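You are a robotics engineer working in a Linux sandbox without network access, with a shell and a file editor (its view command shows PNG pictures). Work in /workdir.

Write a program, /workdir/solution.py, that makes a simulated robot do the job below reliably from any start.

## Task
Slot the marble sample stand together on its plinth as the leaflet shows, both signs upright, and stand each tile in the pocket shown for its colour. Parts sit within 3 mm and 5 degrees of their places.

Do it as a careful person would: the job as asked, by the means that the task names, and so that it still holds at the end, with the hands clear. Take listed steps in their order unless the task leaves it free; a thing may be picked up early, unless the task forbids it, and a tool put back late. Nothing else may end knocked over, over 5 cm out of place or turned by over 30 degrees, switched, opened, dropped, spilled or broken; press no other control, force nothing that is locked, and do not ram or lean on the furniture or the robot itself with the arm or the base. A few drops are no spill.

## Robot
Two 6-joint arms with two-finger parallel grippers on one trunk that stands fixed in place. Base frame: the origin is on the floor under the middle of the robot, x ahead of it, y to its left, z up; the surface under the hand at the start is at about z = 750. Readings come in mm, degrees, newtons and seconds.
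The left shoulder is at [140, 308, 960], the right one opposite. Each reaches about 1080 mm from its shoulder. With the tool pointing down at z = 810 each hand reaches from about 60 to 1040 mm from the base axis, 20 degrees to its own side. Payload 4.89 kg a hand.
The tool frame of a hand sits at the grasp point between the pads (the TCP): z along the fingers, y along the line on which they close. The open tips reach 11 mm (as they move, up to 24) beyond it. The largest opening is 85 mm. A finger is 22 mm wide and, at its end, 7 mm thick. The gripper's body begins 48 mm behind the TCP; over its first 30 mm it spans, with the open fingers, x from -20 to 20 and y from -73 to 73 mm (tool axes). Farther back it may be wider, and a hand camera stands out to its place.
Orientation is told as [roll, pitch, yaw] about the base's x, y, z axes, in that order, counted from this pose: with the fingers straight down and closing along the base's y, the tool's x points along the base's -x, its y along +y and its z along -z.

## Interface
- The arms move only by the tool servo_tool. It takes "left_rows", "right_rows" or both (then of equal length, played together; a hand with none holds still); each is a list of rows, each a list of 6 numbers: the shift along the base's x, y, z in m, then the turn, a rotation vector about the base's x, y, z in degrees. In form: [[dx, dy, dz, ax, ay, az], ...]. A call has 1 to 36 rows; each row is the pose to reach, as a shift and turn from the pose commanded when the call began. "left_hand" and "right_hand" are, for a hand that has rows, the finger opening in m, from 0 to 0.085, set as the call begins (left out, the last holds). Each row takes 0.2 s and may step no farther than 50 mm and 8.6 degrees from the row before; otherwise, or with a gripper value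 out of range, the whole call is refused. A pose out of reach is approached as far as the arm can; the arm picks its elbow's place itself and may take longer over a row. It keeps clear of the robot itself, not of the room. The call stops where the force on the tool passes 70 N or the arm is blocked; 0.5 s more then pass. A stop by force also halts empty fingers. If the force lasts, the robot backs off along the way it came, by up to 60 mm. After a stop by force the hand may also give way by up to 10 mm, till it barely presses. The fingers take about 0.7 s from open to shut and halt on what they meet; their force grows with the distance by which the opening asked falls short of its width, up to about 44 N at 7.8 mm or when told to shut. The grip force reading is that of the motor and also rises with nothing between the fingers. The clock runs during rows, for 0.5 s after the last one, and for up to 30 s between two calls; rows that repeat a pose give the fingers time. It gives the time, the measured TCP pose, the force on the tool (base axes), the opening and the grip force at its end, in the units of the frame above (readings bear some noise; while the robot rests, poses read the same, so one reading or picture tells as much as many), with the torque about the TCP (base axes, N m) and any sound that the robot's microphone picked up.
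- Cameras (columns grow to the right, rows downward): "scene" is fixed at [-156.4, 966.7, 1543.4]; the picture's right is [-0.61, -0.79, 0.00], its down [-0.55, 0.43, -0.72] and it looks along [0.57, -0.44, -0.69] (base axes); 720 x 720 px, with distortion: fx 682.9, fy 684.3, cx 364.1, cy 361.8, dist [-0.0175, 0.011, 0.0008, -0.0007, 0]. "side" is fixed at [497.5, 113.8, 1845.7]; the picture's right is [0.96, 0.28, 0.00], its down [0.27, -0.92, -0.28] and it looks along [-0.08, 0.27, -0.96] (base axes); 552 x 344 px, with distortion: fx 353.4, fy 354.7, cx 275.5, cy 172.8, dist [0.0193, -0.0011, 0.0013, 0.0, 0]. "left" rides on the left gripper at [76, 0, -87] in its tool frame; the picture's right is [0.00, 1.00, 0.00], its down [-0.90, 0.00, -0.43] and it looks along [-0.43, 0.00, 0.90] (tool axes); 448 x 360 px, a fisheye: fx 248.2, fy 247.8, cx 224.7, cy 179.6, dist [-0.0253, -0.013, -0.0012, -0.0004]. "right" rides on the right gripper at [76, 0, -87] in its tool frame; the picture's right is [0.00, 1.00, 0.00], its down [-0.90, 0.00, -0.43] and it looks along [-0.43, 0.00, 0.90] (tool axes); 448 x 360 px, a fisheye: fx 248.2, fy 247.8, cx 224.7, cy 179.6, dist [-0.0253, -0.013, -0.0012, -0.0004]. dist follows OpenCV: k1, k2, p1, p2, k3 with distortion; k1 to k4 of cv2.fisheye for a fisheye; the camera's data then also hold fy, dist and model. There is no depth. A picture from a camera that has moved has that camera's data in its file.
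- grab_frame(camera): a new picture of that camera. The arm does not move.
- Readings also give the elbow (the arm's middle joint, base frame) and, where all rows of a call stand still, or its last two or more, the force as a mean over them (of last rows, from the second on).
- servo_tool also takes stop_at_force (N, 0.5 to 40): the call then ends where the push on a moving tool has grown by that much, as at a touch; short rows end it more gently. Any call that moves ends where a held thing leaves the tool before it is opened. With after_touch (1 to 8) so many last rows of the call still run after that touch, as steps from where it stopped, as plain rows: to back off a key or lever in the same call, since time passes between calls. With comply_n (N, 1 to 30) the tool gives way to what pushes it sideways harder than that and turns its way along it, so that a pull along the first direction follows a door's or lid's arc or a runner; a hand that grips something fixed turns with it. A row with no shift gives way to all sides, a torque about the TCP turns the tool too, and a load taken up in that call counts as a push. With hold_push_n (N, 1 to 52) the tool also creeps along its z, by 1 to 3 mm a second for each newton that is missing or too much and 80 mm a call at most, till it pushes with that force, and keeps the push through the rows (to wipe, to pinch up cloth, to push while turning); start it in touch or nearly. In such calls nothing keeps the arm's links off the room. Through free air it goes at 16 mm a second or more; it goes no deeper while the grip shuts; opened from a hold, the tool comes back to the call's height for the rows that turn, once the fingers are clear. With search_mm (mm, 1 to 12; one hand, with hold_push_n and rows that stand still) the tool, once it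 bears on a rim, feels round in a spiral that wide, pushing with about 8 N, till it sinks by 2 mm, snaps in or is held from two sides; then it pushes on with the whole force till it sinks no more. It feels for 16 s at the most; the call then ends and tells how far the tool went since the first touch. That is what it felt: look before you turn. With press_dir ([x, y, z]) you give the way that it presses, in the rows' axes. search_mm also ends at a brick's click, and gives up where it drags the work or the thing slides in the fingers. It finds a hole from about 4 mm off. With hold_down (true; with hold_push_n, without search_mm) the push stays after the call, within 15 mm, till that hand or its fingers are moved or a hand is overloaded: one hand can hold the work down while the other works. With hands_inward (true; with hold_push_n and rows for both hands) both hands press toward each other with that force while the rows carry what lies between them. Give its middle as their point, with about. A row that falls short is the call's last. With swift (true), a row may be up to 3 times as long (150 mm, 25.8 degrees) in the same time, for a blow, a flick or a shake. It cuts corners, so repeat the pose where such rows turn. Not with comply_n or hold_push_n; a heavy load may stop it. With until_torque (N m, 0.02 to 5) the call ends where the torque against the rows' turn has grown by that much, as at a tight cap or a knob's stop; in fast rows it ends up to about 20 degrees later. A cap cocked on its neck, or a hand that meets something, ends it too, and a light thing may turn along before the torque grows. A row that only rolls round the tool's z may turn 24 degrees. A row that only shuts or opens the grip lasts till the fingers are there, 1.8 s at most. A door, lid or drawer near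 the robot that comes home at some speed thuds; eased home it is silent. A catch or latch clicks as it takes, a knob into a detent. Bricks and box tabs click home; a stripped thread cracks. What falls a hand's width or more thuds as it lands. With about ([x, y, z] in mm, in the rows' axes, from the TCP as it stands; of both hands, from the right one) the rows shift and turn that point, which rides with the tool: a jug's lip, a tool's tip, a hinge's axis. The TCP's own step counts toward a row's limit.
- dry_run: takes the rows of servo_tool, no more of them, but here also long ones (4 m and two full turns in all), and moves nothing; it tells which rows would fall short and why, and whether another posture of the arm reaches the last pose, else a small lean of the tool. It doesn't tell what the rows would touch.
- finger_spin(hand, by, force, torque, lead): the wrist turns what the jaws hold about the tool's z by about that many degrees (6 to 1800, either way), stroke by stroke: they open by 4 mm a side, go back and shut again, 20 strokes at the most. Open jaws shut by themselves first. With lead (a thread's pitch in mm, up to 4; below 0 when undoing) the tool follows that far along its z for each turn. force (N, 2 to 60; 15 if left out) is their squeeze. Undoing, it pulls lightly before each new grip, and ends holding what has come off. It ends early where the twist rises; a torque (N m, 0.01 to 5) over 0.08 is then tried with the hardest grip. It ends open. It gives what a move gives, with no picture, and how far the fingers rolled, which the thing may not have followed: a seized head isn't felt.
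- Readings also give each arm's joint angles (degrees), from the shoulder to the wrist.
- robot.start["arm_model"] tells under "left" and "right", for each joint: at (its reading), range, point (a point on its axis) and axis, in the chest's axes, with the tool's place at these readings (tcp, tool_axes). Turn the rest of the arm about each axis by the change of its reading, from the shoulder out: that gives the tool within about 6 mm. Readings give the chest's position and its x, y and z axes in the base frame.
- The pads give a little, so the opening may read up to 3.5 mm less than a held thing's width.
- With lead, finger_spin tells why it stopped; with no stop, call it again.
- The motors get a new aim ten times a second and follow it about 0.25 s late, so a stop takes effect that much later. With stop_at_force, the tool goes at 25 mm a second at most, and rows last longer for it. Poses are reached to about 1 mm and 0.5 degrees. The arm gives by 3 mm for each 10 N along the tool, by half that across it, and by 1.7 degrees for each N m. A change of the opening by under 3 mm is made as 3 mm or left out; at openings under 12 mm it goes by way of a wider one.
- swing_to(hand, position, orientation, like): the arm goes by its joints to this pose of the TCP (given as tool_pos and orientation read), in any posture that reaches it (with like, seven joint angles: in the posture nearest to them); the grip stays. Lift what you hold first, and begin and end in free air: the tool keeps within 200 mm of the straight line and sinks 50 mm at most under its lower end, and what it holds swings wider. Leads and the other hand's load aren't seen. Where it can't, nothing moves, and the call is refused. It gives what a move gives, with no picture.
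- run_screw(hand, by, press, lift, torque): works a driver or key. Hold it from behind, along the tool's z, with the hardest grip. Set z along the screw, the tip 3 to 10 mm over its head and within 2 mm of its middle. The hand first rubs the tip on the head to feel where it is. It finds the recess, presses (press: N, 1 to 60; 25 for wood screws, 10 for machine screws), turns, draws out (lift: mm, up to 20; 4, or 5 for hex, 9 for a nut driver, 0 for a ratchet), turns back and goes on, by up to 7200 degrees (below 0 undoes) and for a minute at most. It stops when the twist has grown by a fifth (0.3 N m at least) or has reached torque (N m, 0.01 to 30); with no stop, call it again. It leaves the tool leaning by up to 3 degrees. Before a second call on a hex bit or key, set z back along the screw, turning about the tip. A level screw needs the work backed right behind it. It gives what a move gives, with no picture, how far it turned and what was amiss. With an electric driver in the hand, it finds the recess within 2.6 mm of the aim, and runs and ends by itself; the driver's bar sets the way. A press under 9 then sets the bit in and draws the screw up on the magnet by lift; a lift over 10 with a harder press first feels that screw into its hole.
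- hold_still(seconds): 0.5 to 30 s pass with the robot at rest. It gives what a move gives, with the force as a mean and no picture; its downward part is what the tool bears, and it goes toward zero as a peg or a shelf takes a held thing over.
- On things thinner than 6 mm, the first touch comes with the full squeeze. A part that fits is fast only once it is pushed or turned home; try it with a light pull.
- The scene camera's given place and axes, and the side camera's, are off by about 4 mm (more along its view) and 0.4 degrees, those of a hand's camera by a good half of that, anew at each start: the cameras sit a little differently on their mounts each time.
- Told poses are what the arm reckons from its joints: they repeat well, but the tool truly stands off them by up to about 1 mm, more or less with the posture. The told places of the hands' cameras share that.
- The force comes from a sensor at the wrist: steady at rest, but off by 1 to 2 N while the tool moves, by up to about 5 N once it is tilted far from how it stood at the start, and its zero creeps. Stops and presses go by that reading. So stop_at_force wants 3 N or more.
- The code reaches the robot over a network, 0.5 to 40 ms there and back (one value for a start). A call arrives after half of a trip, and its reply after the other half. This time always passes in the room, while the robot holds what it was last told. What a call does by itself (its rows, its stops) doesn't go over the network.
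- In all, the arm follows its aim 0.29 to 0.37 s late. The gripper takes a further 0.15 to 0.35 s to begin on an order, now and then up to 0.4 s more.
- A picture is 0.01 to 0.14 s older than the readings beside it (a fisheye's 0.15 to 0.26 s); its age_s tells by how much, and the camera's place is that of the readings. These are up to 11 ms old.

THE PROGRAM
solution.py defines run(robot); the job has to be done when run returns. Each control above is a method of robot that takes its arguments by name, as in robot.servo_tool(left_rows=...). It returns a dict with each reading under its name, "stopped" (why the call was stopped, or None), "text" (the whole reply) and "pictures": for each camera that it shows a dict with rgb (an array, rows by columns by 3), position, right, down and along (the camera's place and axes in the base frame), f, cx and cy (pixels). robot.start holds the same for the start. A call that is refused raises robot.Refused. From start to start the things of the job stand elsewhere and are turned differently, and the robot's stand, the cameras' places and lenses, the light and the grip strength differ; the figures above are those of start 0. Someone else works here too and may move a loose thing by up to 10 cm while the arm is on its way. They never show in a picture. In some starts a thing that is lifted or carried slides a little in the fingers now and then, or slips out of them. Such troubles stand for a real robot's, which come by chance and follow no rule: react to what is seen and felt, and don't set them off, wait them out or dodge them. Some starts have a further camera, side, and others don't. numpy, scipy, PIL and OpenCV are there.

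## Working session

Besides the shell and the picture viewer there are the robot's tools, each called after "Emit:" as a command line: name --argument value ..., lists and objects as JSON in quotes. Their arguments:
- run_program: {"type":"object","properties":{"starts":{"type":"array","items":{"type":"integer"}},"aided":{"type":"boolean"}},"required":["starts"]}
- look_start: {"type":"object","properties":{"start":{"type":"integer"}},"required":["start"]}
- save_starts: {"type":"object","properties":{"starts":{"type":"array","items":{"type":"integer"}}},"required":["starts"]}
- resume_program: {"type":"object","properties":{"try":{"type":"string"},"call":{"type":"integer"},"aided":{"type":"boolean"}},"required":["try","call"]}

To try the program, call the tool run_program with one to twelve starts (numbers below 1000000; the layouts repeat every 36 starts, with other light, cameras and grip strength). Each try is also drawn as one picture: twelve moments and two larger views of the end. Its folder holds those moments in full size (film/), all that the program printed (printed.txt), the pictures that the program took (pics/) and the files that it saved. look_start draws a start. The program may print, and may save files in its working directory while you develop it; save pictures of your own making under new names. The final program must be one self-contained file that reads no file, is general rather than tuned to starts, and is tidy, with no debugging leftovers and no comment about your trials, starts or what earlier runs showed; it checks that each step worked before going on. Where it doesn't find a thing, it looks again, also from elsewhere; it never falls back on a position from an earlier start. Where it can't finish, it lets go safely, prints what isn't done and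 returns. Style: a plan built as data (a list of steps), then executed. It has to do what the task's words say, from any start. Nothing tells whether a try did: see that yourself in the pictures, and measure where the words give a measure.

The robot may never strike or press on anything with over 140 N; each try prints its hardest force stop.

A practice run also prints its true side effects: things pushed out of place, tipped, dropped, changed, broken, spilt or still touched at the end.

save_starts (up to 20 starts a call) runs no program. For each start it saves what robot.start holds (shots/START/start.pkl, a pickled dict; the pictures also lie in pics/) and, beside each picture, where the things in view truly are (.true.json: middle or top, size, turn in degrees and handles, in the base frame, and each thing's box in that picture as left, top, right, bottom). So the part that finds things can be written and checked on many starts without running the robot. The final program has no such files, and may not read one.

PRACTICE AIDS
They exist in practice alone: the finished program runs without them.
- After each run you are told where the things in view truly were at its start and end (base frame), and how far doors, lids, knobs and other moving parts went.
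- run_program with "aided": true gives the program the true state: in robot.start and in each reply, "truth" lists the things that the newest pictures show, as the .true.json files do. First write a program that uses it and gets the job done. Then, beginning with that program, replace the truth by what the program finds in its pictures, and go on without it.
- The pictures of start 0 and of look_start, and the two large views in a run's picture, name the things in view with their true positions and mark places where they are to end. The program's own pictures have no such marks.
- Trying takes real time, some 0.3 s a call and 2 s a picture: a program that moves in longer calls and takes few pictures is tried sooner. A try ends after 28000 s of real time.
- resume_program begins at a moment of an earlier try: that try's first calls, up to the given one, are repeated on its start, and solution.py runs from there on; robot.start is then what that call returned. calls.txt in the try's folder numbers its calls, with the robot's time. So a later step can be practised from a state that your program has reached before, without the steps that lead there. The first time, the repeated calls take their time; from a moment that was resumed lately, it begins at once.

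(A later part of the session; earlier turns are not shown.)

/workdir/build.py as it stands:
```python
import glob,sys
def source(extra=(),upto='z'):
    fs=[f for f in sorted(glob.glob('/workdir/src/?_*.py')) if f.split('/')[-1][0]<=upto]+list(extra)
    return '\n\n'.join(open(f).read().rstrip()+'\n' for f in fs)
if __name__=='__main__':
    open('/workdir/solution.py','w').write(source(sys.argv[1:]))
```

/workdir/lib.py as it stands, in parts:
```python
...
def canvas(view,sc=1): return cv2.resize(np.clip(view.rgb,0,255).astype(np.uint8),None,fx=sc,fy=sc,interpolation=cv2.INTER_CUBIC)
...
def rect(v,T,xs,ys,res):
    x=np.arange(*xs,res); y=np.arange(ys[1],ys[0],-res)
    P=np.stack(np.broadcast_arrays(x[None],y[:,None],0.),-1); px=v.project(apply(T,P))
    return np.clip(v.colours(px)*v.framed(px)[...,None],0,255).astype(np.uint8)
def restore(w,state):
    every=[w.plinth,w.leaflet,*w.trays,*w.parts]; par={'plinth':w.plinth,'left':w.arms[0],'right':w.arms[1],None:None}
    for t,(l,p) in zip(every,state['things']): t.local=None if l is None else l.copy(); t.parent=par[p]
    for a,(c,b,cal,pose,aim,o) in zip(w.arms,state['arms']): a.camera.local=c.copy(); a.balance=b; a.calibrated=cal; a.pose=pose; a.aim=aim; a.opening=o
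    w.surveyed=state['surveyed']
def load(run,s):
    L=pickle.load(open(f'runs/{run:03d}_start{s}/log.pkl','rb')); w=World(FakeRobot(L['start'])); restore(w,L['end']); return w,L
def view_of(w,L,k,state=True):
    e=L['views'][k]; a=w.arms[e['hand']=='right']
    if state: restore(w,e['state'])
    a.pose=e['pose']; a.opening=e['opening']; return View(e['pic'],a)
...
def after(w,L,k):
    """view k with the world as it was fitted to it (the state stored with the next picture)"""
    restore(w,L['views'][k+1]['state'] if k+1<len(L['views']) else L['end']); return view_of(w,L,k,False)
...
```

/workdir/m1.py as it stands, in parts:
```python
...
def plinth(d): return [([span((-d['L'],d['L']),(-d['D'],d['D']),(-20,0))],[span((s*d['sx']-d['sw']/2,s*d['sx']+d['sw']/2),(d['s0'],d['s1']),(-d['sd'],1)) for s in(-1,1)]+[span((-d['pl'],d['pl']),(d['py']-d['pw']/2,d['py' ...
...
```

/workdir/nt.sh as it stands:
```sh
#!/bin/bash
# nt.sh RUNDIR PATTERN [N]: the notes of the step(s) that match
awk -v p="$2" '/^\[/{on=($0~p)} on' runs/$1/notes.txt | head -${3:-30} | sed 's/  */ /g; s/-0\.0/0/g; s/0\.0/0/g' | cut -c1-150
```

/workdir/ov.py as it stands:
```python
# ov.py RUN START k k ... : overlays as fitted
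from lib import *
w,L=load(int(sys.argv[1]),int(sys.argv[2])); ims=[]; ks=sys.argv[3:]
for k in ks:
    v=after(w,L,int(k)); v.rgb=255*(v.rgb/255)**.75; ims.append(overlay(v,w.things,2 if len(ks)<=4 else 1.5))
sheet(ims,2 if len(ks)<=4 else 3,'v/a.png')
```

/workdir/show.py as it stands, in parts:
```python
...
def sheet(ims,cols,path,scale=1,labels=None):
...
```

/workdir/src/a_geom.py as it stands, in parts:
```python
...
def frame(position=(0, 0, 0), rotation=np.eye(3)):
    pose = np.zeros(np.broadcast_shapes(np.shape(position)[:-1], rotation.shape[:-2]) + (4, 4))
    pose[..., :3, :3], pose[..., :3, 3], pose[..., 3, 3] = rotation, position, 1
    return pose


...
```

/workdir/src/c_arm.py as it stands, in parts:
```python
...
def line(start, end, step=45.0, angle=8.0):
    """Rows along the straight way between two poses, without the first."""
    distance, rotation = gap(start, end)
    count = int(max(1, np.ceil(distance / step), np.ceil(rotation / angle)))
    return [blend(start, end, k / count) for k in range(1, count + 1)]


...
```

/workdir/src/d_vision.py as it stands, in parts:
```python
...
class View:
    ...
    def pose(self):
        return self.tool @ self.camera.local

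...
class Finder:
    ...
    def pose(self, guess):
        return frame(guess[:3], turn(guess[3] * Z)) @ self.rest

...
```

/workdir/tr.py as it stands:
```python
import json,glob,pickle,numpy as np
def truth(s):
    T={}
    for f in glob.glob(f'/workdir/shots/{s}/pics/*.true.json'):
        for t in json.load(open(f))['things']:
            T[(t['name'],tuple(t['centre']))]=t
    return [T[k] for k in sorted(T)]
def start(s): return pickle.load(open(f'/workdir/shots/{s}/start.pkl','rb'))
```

View /workdir/v/a.png

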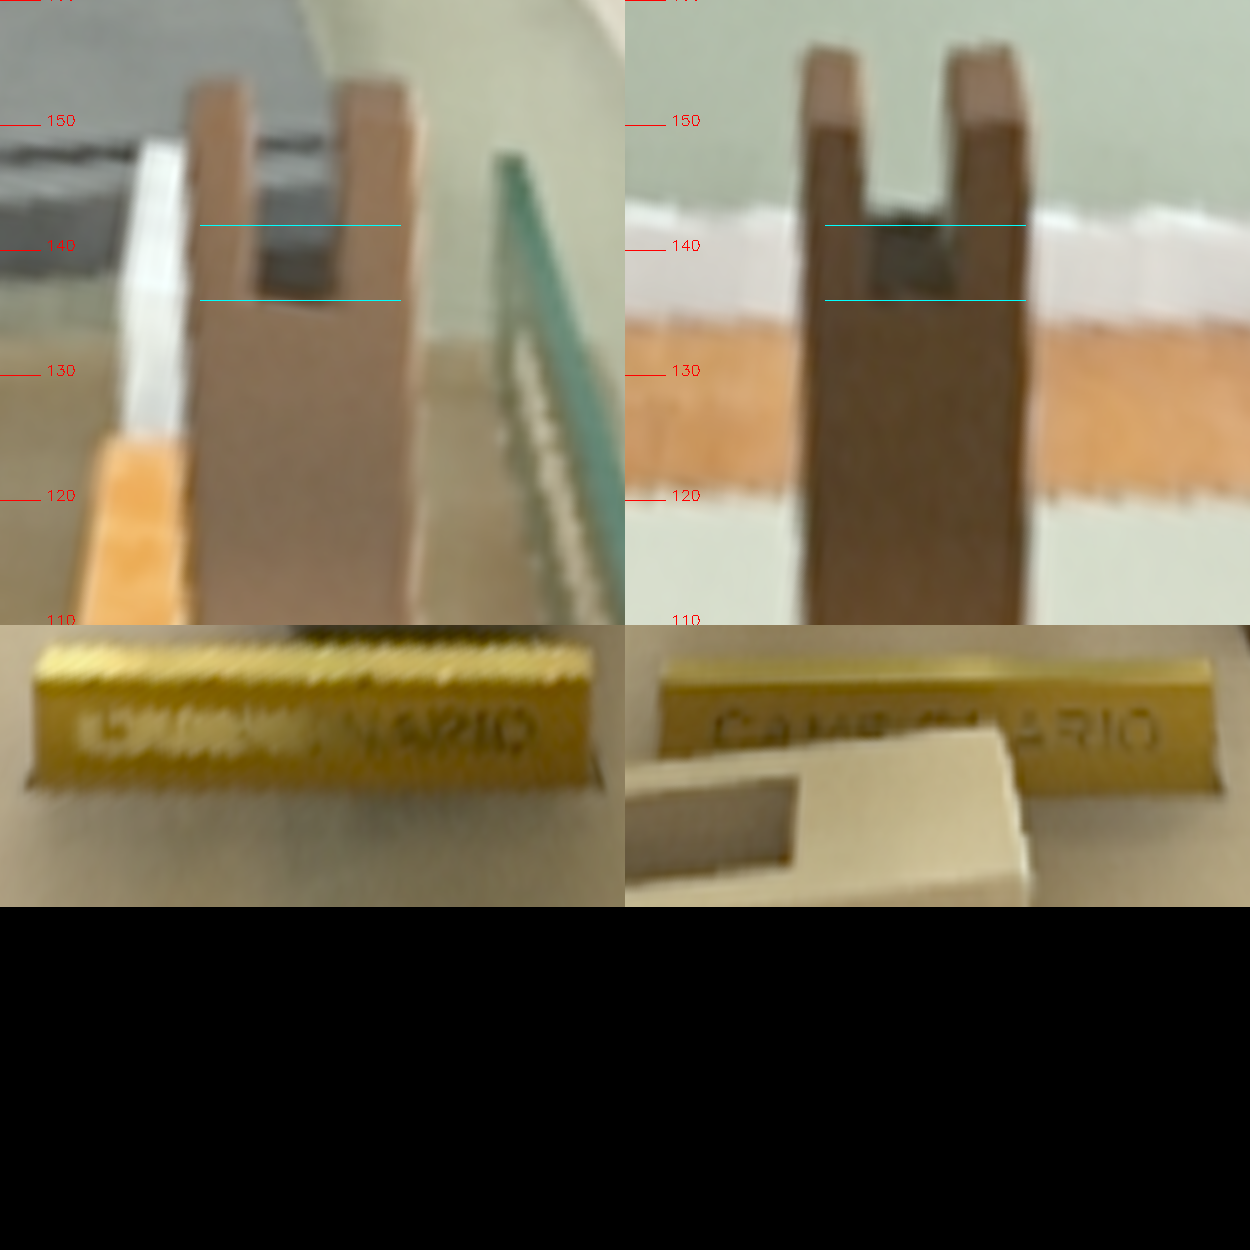

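```bash
cd /workdir && ./nt.sh 012_start17 header 22; ./nt.sh 012_start1 header 14; python - <<'E'
import tr
print([t for t in tr.truth(17) if 'header' in t['name']])
E
```

```text
[327s #182 v52] the header sign l final c0 w6 drop0 tip (0 0 18.0) way (0 0 -1.0)
 [335s #185 v53] confirm 0.21 (0 0.2 0.2)(0 0 0.3) z12.0 tilt0
[335s #185 v53] the header sign l final c0 w6 drop0 tip (0 0 25.0) way (0 0 -1.0)
 [337s #187 v54] confirm 0.50 (-0.7 -0.1 5.0)(-0.1 0.9 0) z4.0 tilt0
 [338s #189 v55] confirm 0.47 (0 -0.1 0)(0 0 0) z4.0 tilt0
 [344s #192 v55] held w5.9 F (0.5 0.2 -0.3)
 [347s #194 v56] measure held 0.78/511 (0 0.1 -0.5)(0 1.7 0) plinth 0.77/253 (0.7 0.4 -0.3)(0.1 0.1 -0.1)
 [348s #196 v57] measure held 0.80/417 (0 0 0.5)(0 0.3 0) plinth 0.87/182 (0 -0.5 -0.1)(0 -0.1 0)
 [350s #197 v57] give 0.3 F (0.2 -0.4 0.2) M (0.7 0.3 -0.3) at (-0.4 -0.4 19.4 -0.5 0 24.4)
 [352s #198 v57] give -0.1 F (0.4 -0.4 0.6) M (0.7 0.9 -0.3) at (0 -0.3 19.2 0 -0.3 19.4)
 [353s #199 v57] give 3.1 F (0.7 -0.4 4.8) M (5.3 0.8 -0.5) at (-1.4 -0.2 8.9 -1.6 0.2 18.9)
 [358s #200 v57] give 2.7 F (-0.7 -0.7 4.0) M (4.6 1.3 0.3) at (-0.6 0.1 7.6 -0.9 0.9 19.1)
 [360s #201 v57] give 2.5 F (0 -0.3 3.9) M (4.2 1.5 0) at (0.2 0.1 7.5 -0.1 0.4 19.4)
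 [364s #202 v57] give 2.1 F (0.6 0 3.5) M (3.3 0.6 -0.4) at (0.2 -0.8 7.0 -0.2 -0.1 18.9)
 [366s #203 v57] give 2.1 F (-0.5 -0.3 3.4) M (3.3 1.6 0.3) at (-1.3 -0.4 6.8 -1.7 0.3 19.1)
 [371s #204 v57] give 1.6 F (0.6 0.1 2.7) M (2.5 0.8 -0.5) at (-1.1 -0.9 6.8 -1.4 -0.2 19.4)
 [373s #205 v57] give 2.3 F (0.2 -0.4 3.2) M (4.2 1.0 -0.4) at (1.5 0.2 6.8 1.2 0.5 19.1)
 [377s #206 v57] give 2.0 F (0.6 0 3.1) M (3.4 1.5 0.1) at (1.9 -0.6 6.6 1.5 0.5 19.2)
 [379s #207 v57] give 1.4 F (0.7 -0.5 2.1) M (2.4 0.6 -0.4) at (-1.7 -0.2 6.3 -2.1 0.6 18.6)
 [384s #208 v57] give 1.4 F (0.7 -0.3 2.2) M (2.3 0.8 -0.3) at (-1.9 -0.5 6.0 -2.3 -0.2 18.3)
[387s #210 v57] the header sign l final c0 w6 drop0 tip (0.7 -0.1 24.7) way (0 0 -1.0)
 [388s #212 v58] measure held 0.76/416 (0 0 -0.1)(0 1.1 0) plinth 0.84/190 (-0.5 0.1 0)(0 0 0)
[326s #194 v60] the header sign r final c0 w6 drop0 tip (0 0 18.0) way (0 0 -1.0)
 [338s #199 v61] confirm 0.52 (0 0 8.3)(0 0 0.2) z12.0 tilt0
 [339s #201 v62] confirm 0.54 (0 -0.1 0)(0 0 -0.1) z12.0 tilt0
 [345s #204 v62] held w5.9 F (-0.1 1.1 -1.8)
 [349s #206 v63] measure held 0.49/533 (0.2 0.2 0.9)(0 0 -0.2) plinth 0.12/136 (-0.4 -1.3 0.3)(0 -0.1 -0.5)
 [350s #208 v64] measure held 0.52/545 (0 0.1 0.8)(0 0 0.2) plinth 0.38/140 (-0.3 -0.5 -0.8)(0.1 0 -0.1)
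 [352s #209 v64] give 0.6 F (0 0.1 1.6) M (0.8 0.2 0.7) at (0.2 0.8 21.3 0.1 1.8 25.5)
 [354s #210 v64] give 1.0 F (-0.6 0.6 2.5) M (-1.0 -0.1 1.1) at (0.5 0.8 20.8 0.5 1.8 20.8)
 [355s #211 v64] give 1.1 F (-1.1 -1.3 2.4) M (0.5 -1.1 1.1) at (1.0 1.2 7.6 0.6 1.9 20.4)
 [357s #212 v64] give 1.3 F (0.5 -2.5 3.2) M (-0.9 0.5 1.7) at (1.0 1.5 5.8 1.0 2.5 6.6)
 [361s #213 v64] give -0.1 F (-0.8 -1.7 0.1) M (0.4 -0.4 1.6) at (1.1 1.2 6.1 1.1 1.8 6.1)
 [363s #214 v64] give 1.4 F (-0.1 -2.2 2.5) M (0.8 -1.9 1.8) at (-0.1 1.6 2.4 -0.1 2.6 1.0)
 [363s #215 v65] measure held 0.53/512 (-0.2 -0.2 0.5)(0 -0.1 -0.9) plinth 0.25/192 (-0.8 -0.1 0.4)(-0.1 0 -0.1)
 [367s #218 v66] seated True 0.12 (-0.4 -0.1 0.1)(0.1 0.3 0.1) -> (-0.4 -0.5 0)(0 0 0.3)
[{'name': 'header sign', 'centre': [611.0, 197.0, 779.0], 'size': [244.0, 6.0, 50.0], 'yaw': -91.0, 'tilt': 0, 'foot_top_z': [754.0, 804.0], 'box': [41, 236, 152, 269]}]
```

```bash
cd /workdir && python ov.py 12 17 56 57 58 59
```

```text
(no output)
```

View /workdir/v/a.png

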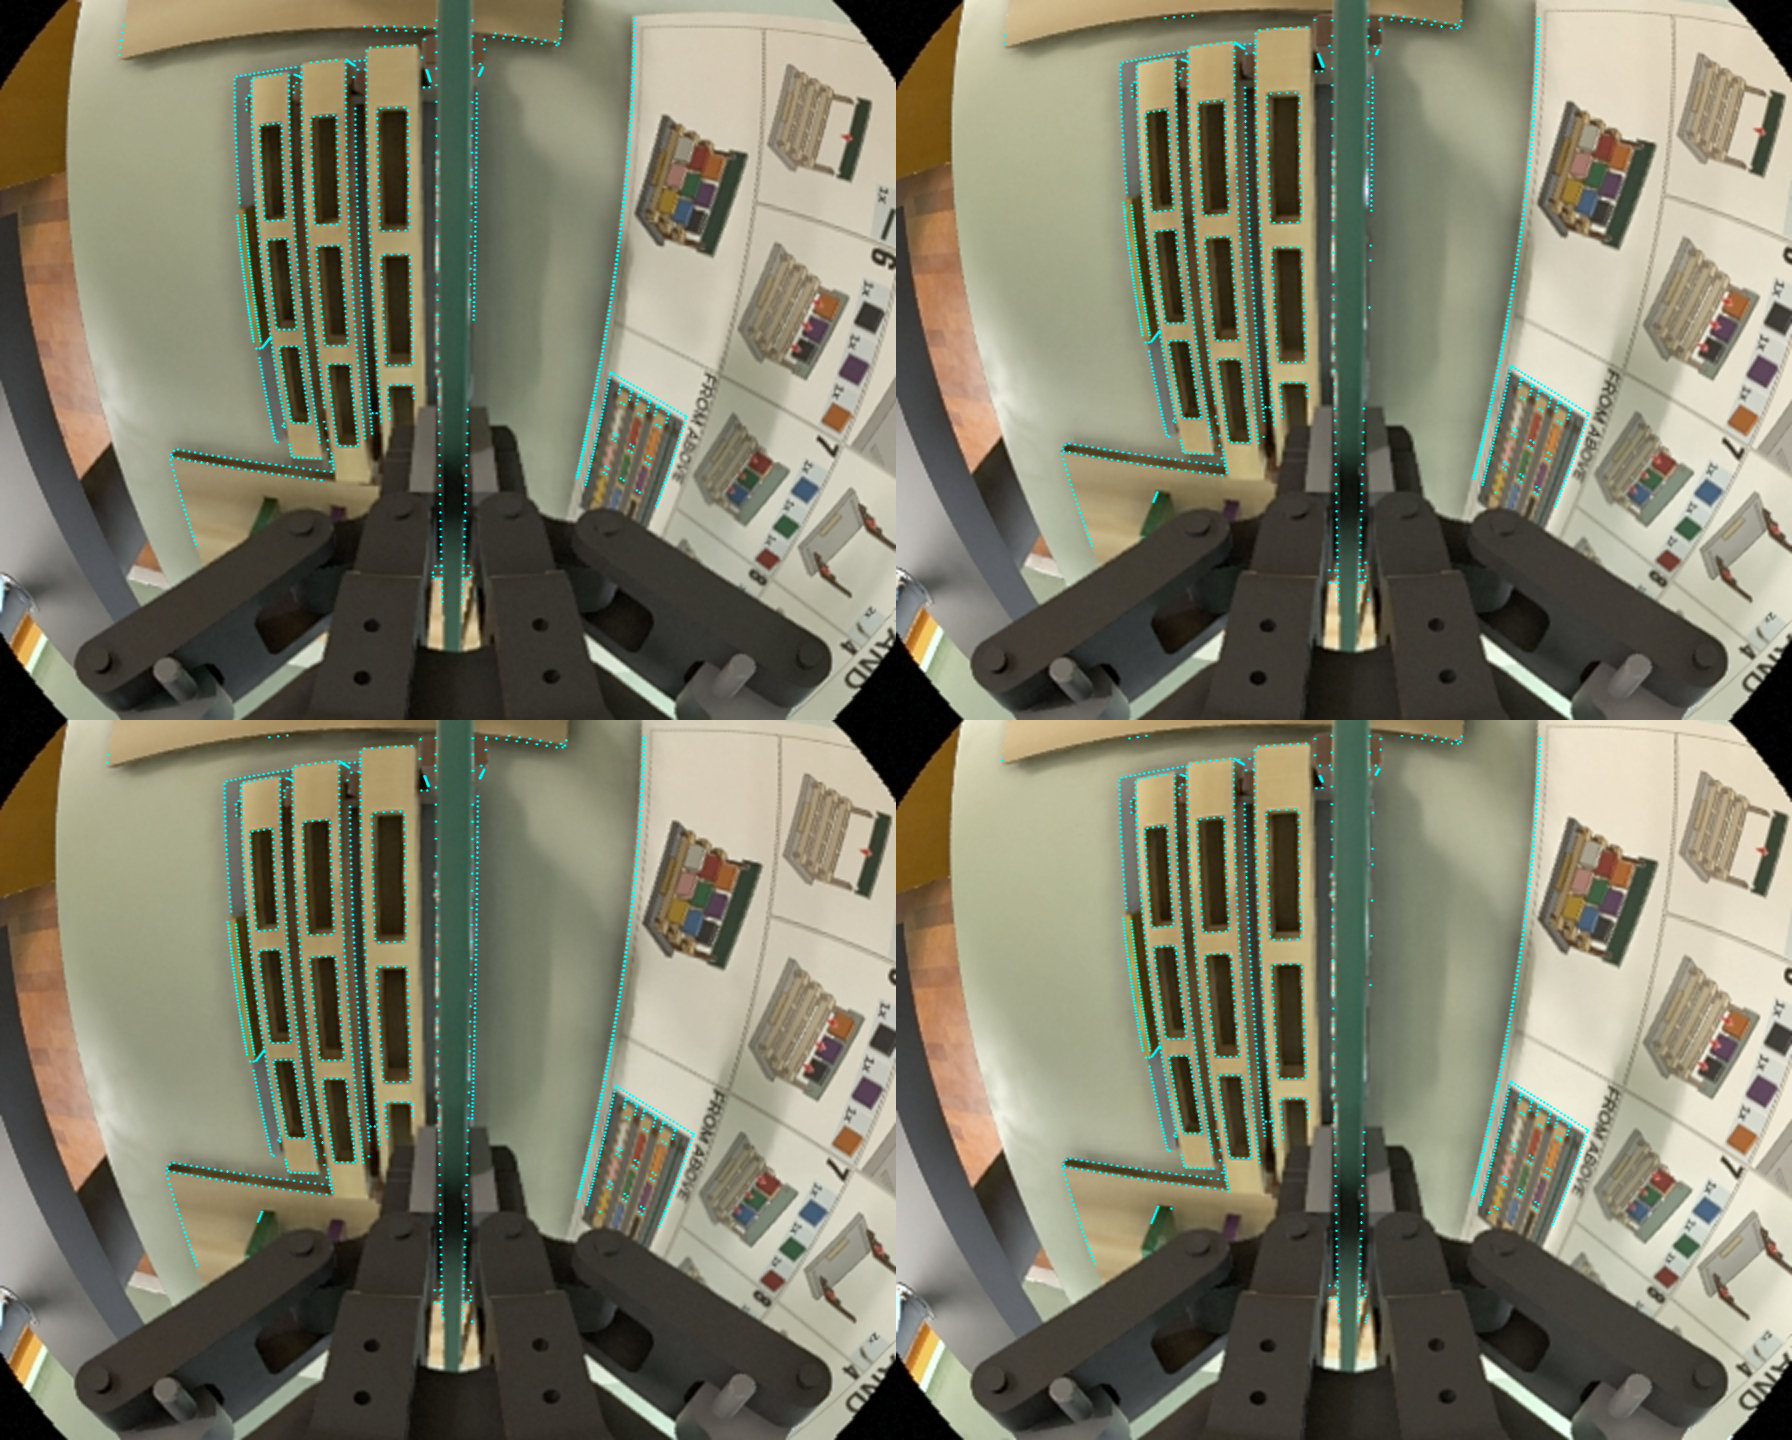

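```bash
cd /workdir && cat > _a.py <<'E'
from lib import *
w,L=load(12,1); ims=[]
print(len(L['views']))
for k in (66,69,70,71,75,76):
    v=view_of(w,L,k); v.rgb=255*(v.rgb/255)**.7; ims.append(canvas(v,1.5))
sheet(ims,3,'v/a.png')
E
python _a.py; ls runs/012_start1/film | head -30
```

```text
125
00_0s.png
01_26s.png
02_62s.png
03_97s.png
04_128s.png
05_161s.png
06_200s.png
07_253s.png
08_314s.png
09_435s.png
10_539s.png
11_633s.png
```

View /workdir/v/a.png

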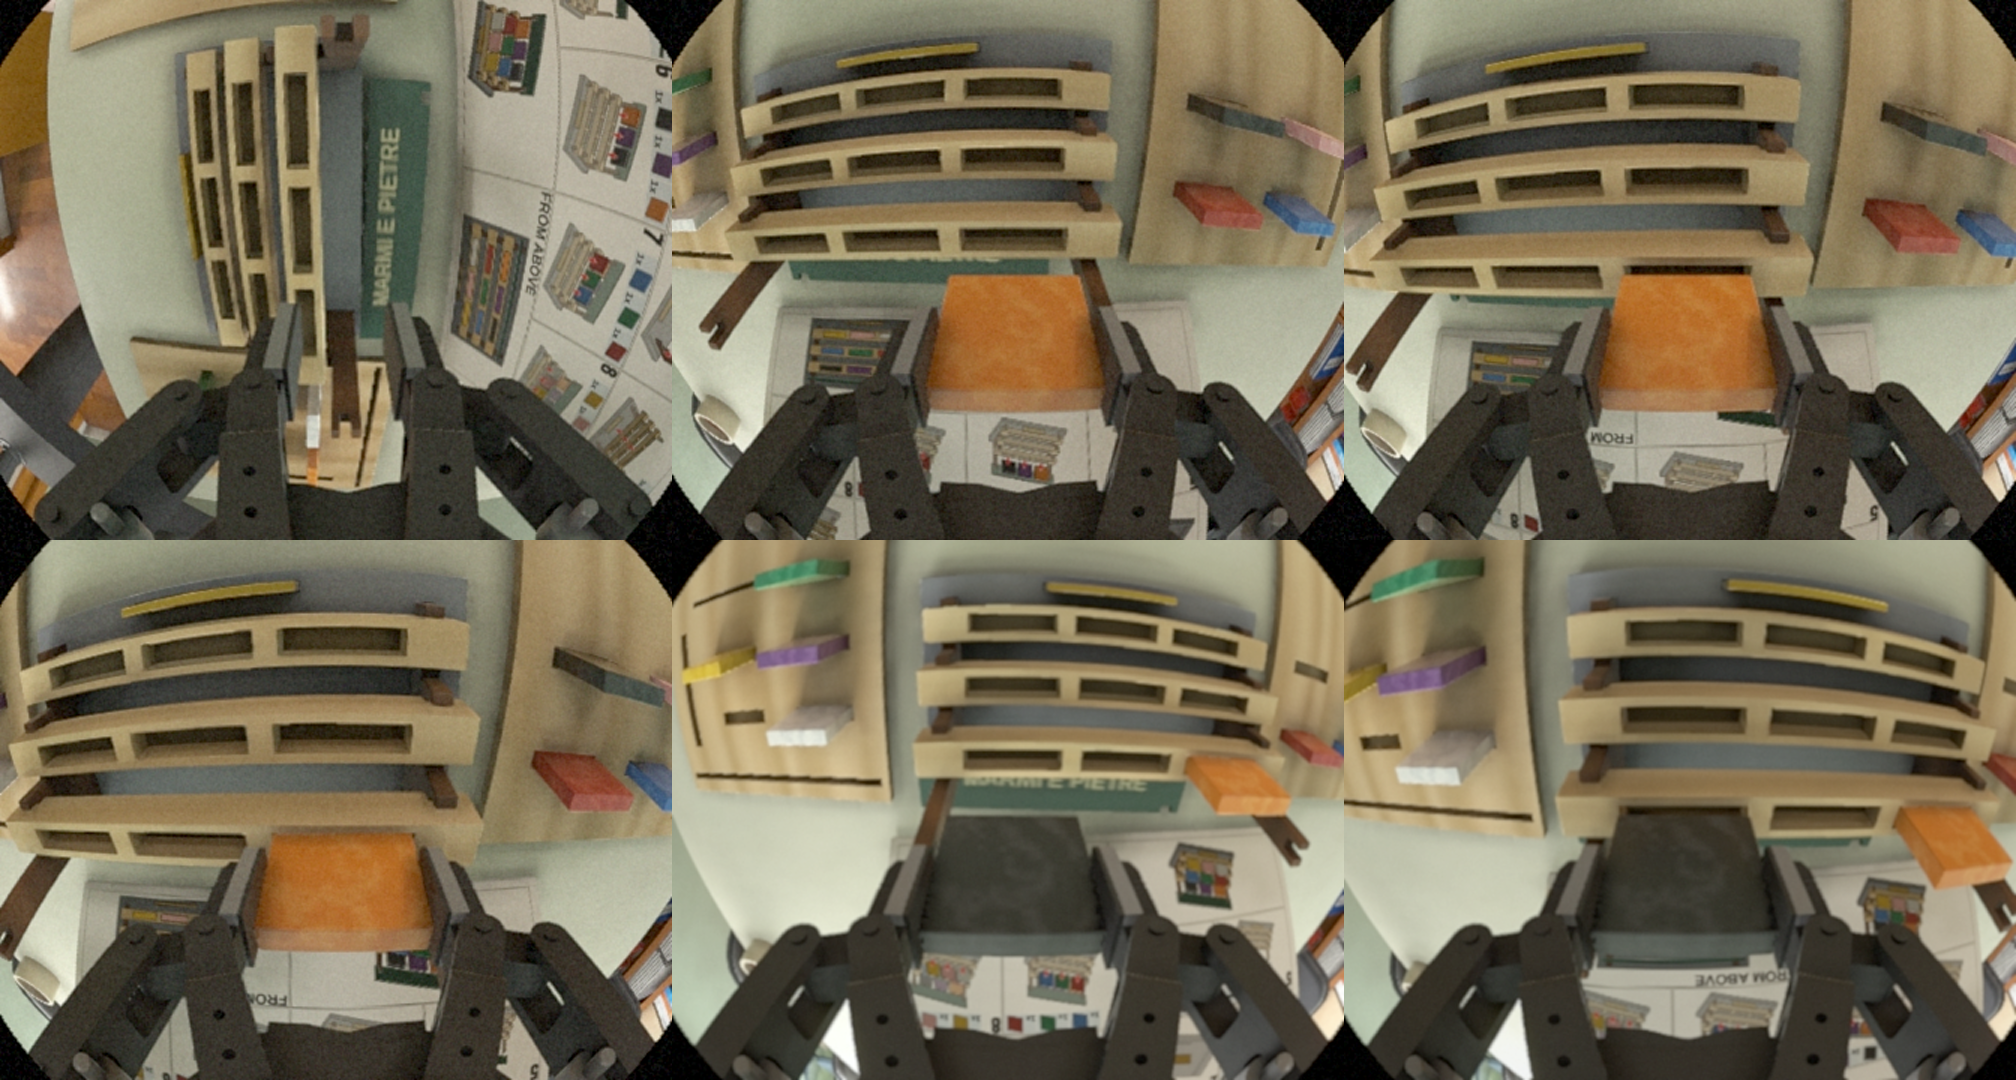

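```bash
cd /workdir && cat > _a.py <<'E'
from lib import *
w,L=load(12,1); ims=[]
v=after(w,L,66); P=w.plinth.pose
for k in (66,72,75,78):
    v=after(w,L,k); v.rgb=255*(v.rgb/255)**.7
    T=P@frame((0,0,6)); im=rect(v,T,(-150,150),(60,150),0.18)
    for x in range(-140,141,10): cv2.line(im,(int((x+150)/.18),0),(int((x+150)/.18),25 if x%50==0 else 10),(255,0,0),1)
    for y in range(70,150,10): cv2.line(im,(0,int((150-y)/.18)),(20,int((150-y)/.18)),(255,0,0),1)
    ims.append(im)
sheet(ims,1,'v/a.png')
E
python _a.py; python - <<'E'
import glob,json
print(glob.glob('/workdir/runs/012_start1/*'))
E
```

```text
['/workdir/runs/012_start1/film', '/workdir/runs/012_start1/calls.txt', '/workdir/runs/012_start1/solution.py', '/workdir/runs/012_start1/notes.txt', '/workdir/runs/012_start1/printed.txt', '/workdir/runs/012_start1/pics', '/workdir/runs/012_start1/log.pkl', '/workdir/runs/012_start1/film.png']
```

View /workdir/v/a.png

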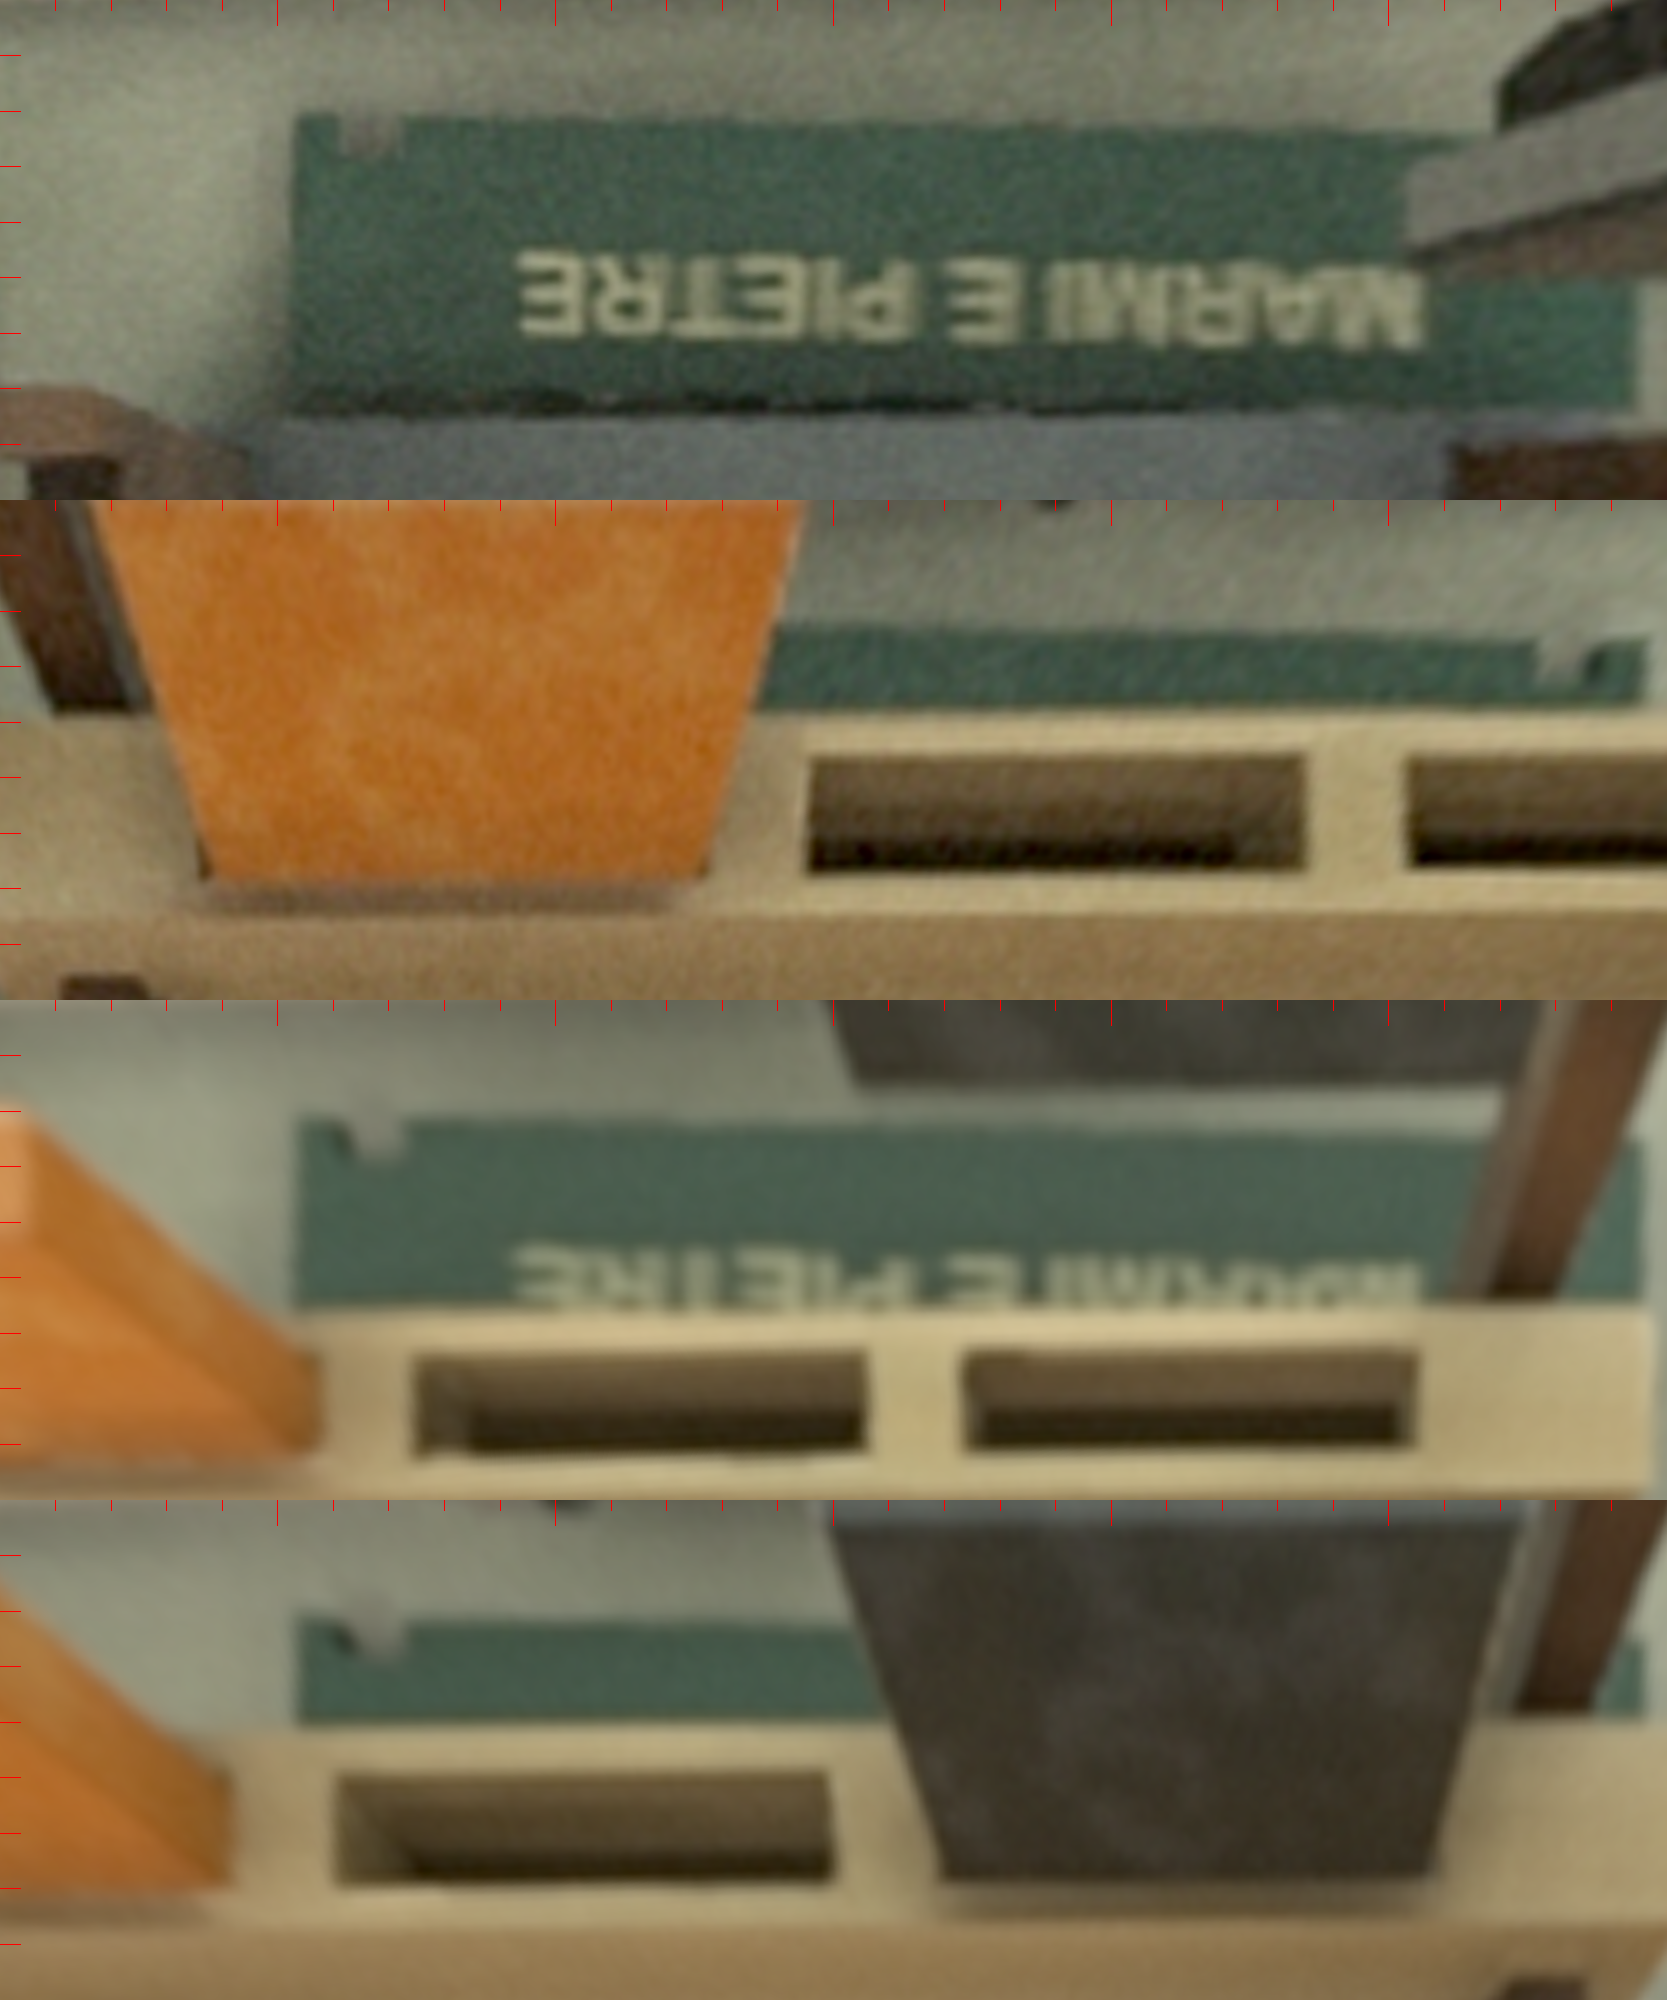

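```bash
cd /workdir && cat > _a.py <<'E'
from lib import *
for s,ks in ((17,(20,40,52,53,54,55)),(1,(20,40,60,61,62))):
    w,L=load(12,s); T=[t for t in tr.truth(s) if 'header' in t['name']][0]
    for k in ks:
        restore(w,L['views'][k]['state']); h=w.parts[1]
        if h.known: print(s,k,(h.centre-T['centre'])@h.pose[:3,:3])
E
python _a.py; python ov.py 12 17 53 54 55
```

```text
17 20 [-3.38  7.29  7.83]
17 40 [-3.38  7.29  7.83]
17 52 [-3.38  7.29  7.83]
17 53 [ 3.38 -7.29  7.83]
17 54 [-5.    0.07 -4.92]
17 55 [-5.35 -0.04 -0.02]
1 20 [-0.38  0.53 -0.24]
1 40 [-0.38  0.53 -0.24]
1 60 [-0.38  0.53 -0.24]
1 61 [ 0.38 -0.53 -0.24]
1 62 [ 0.38 -0.52  8.02]
```

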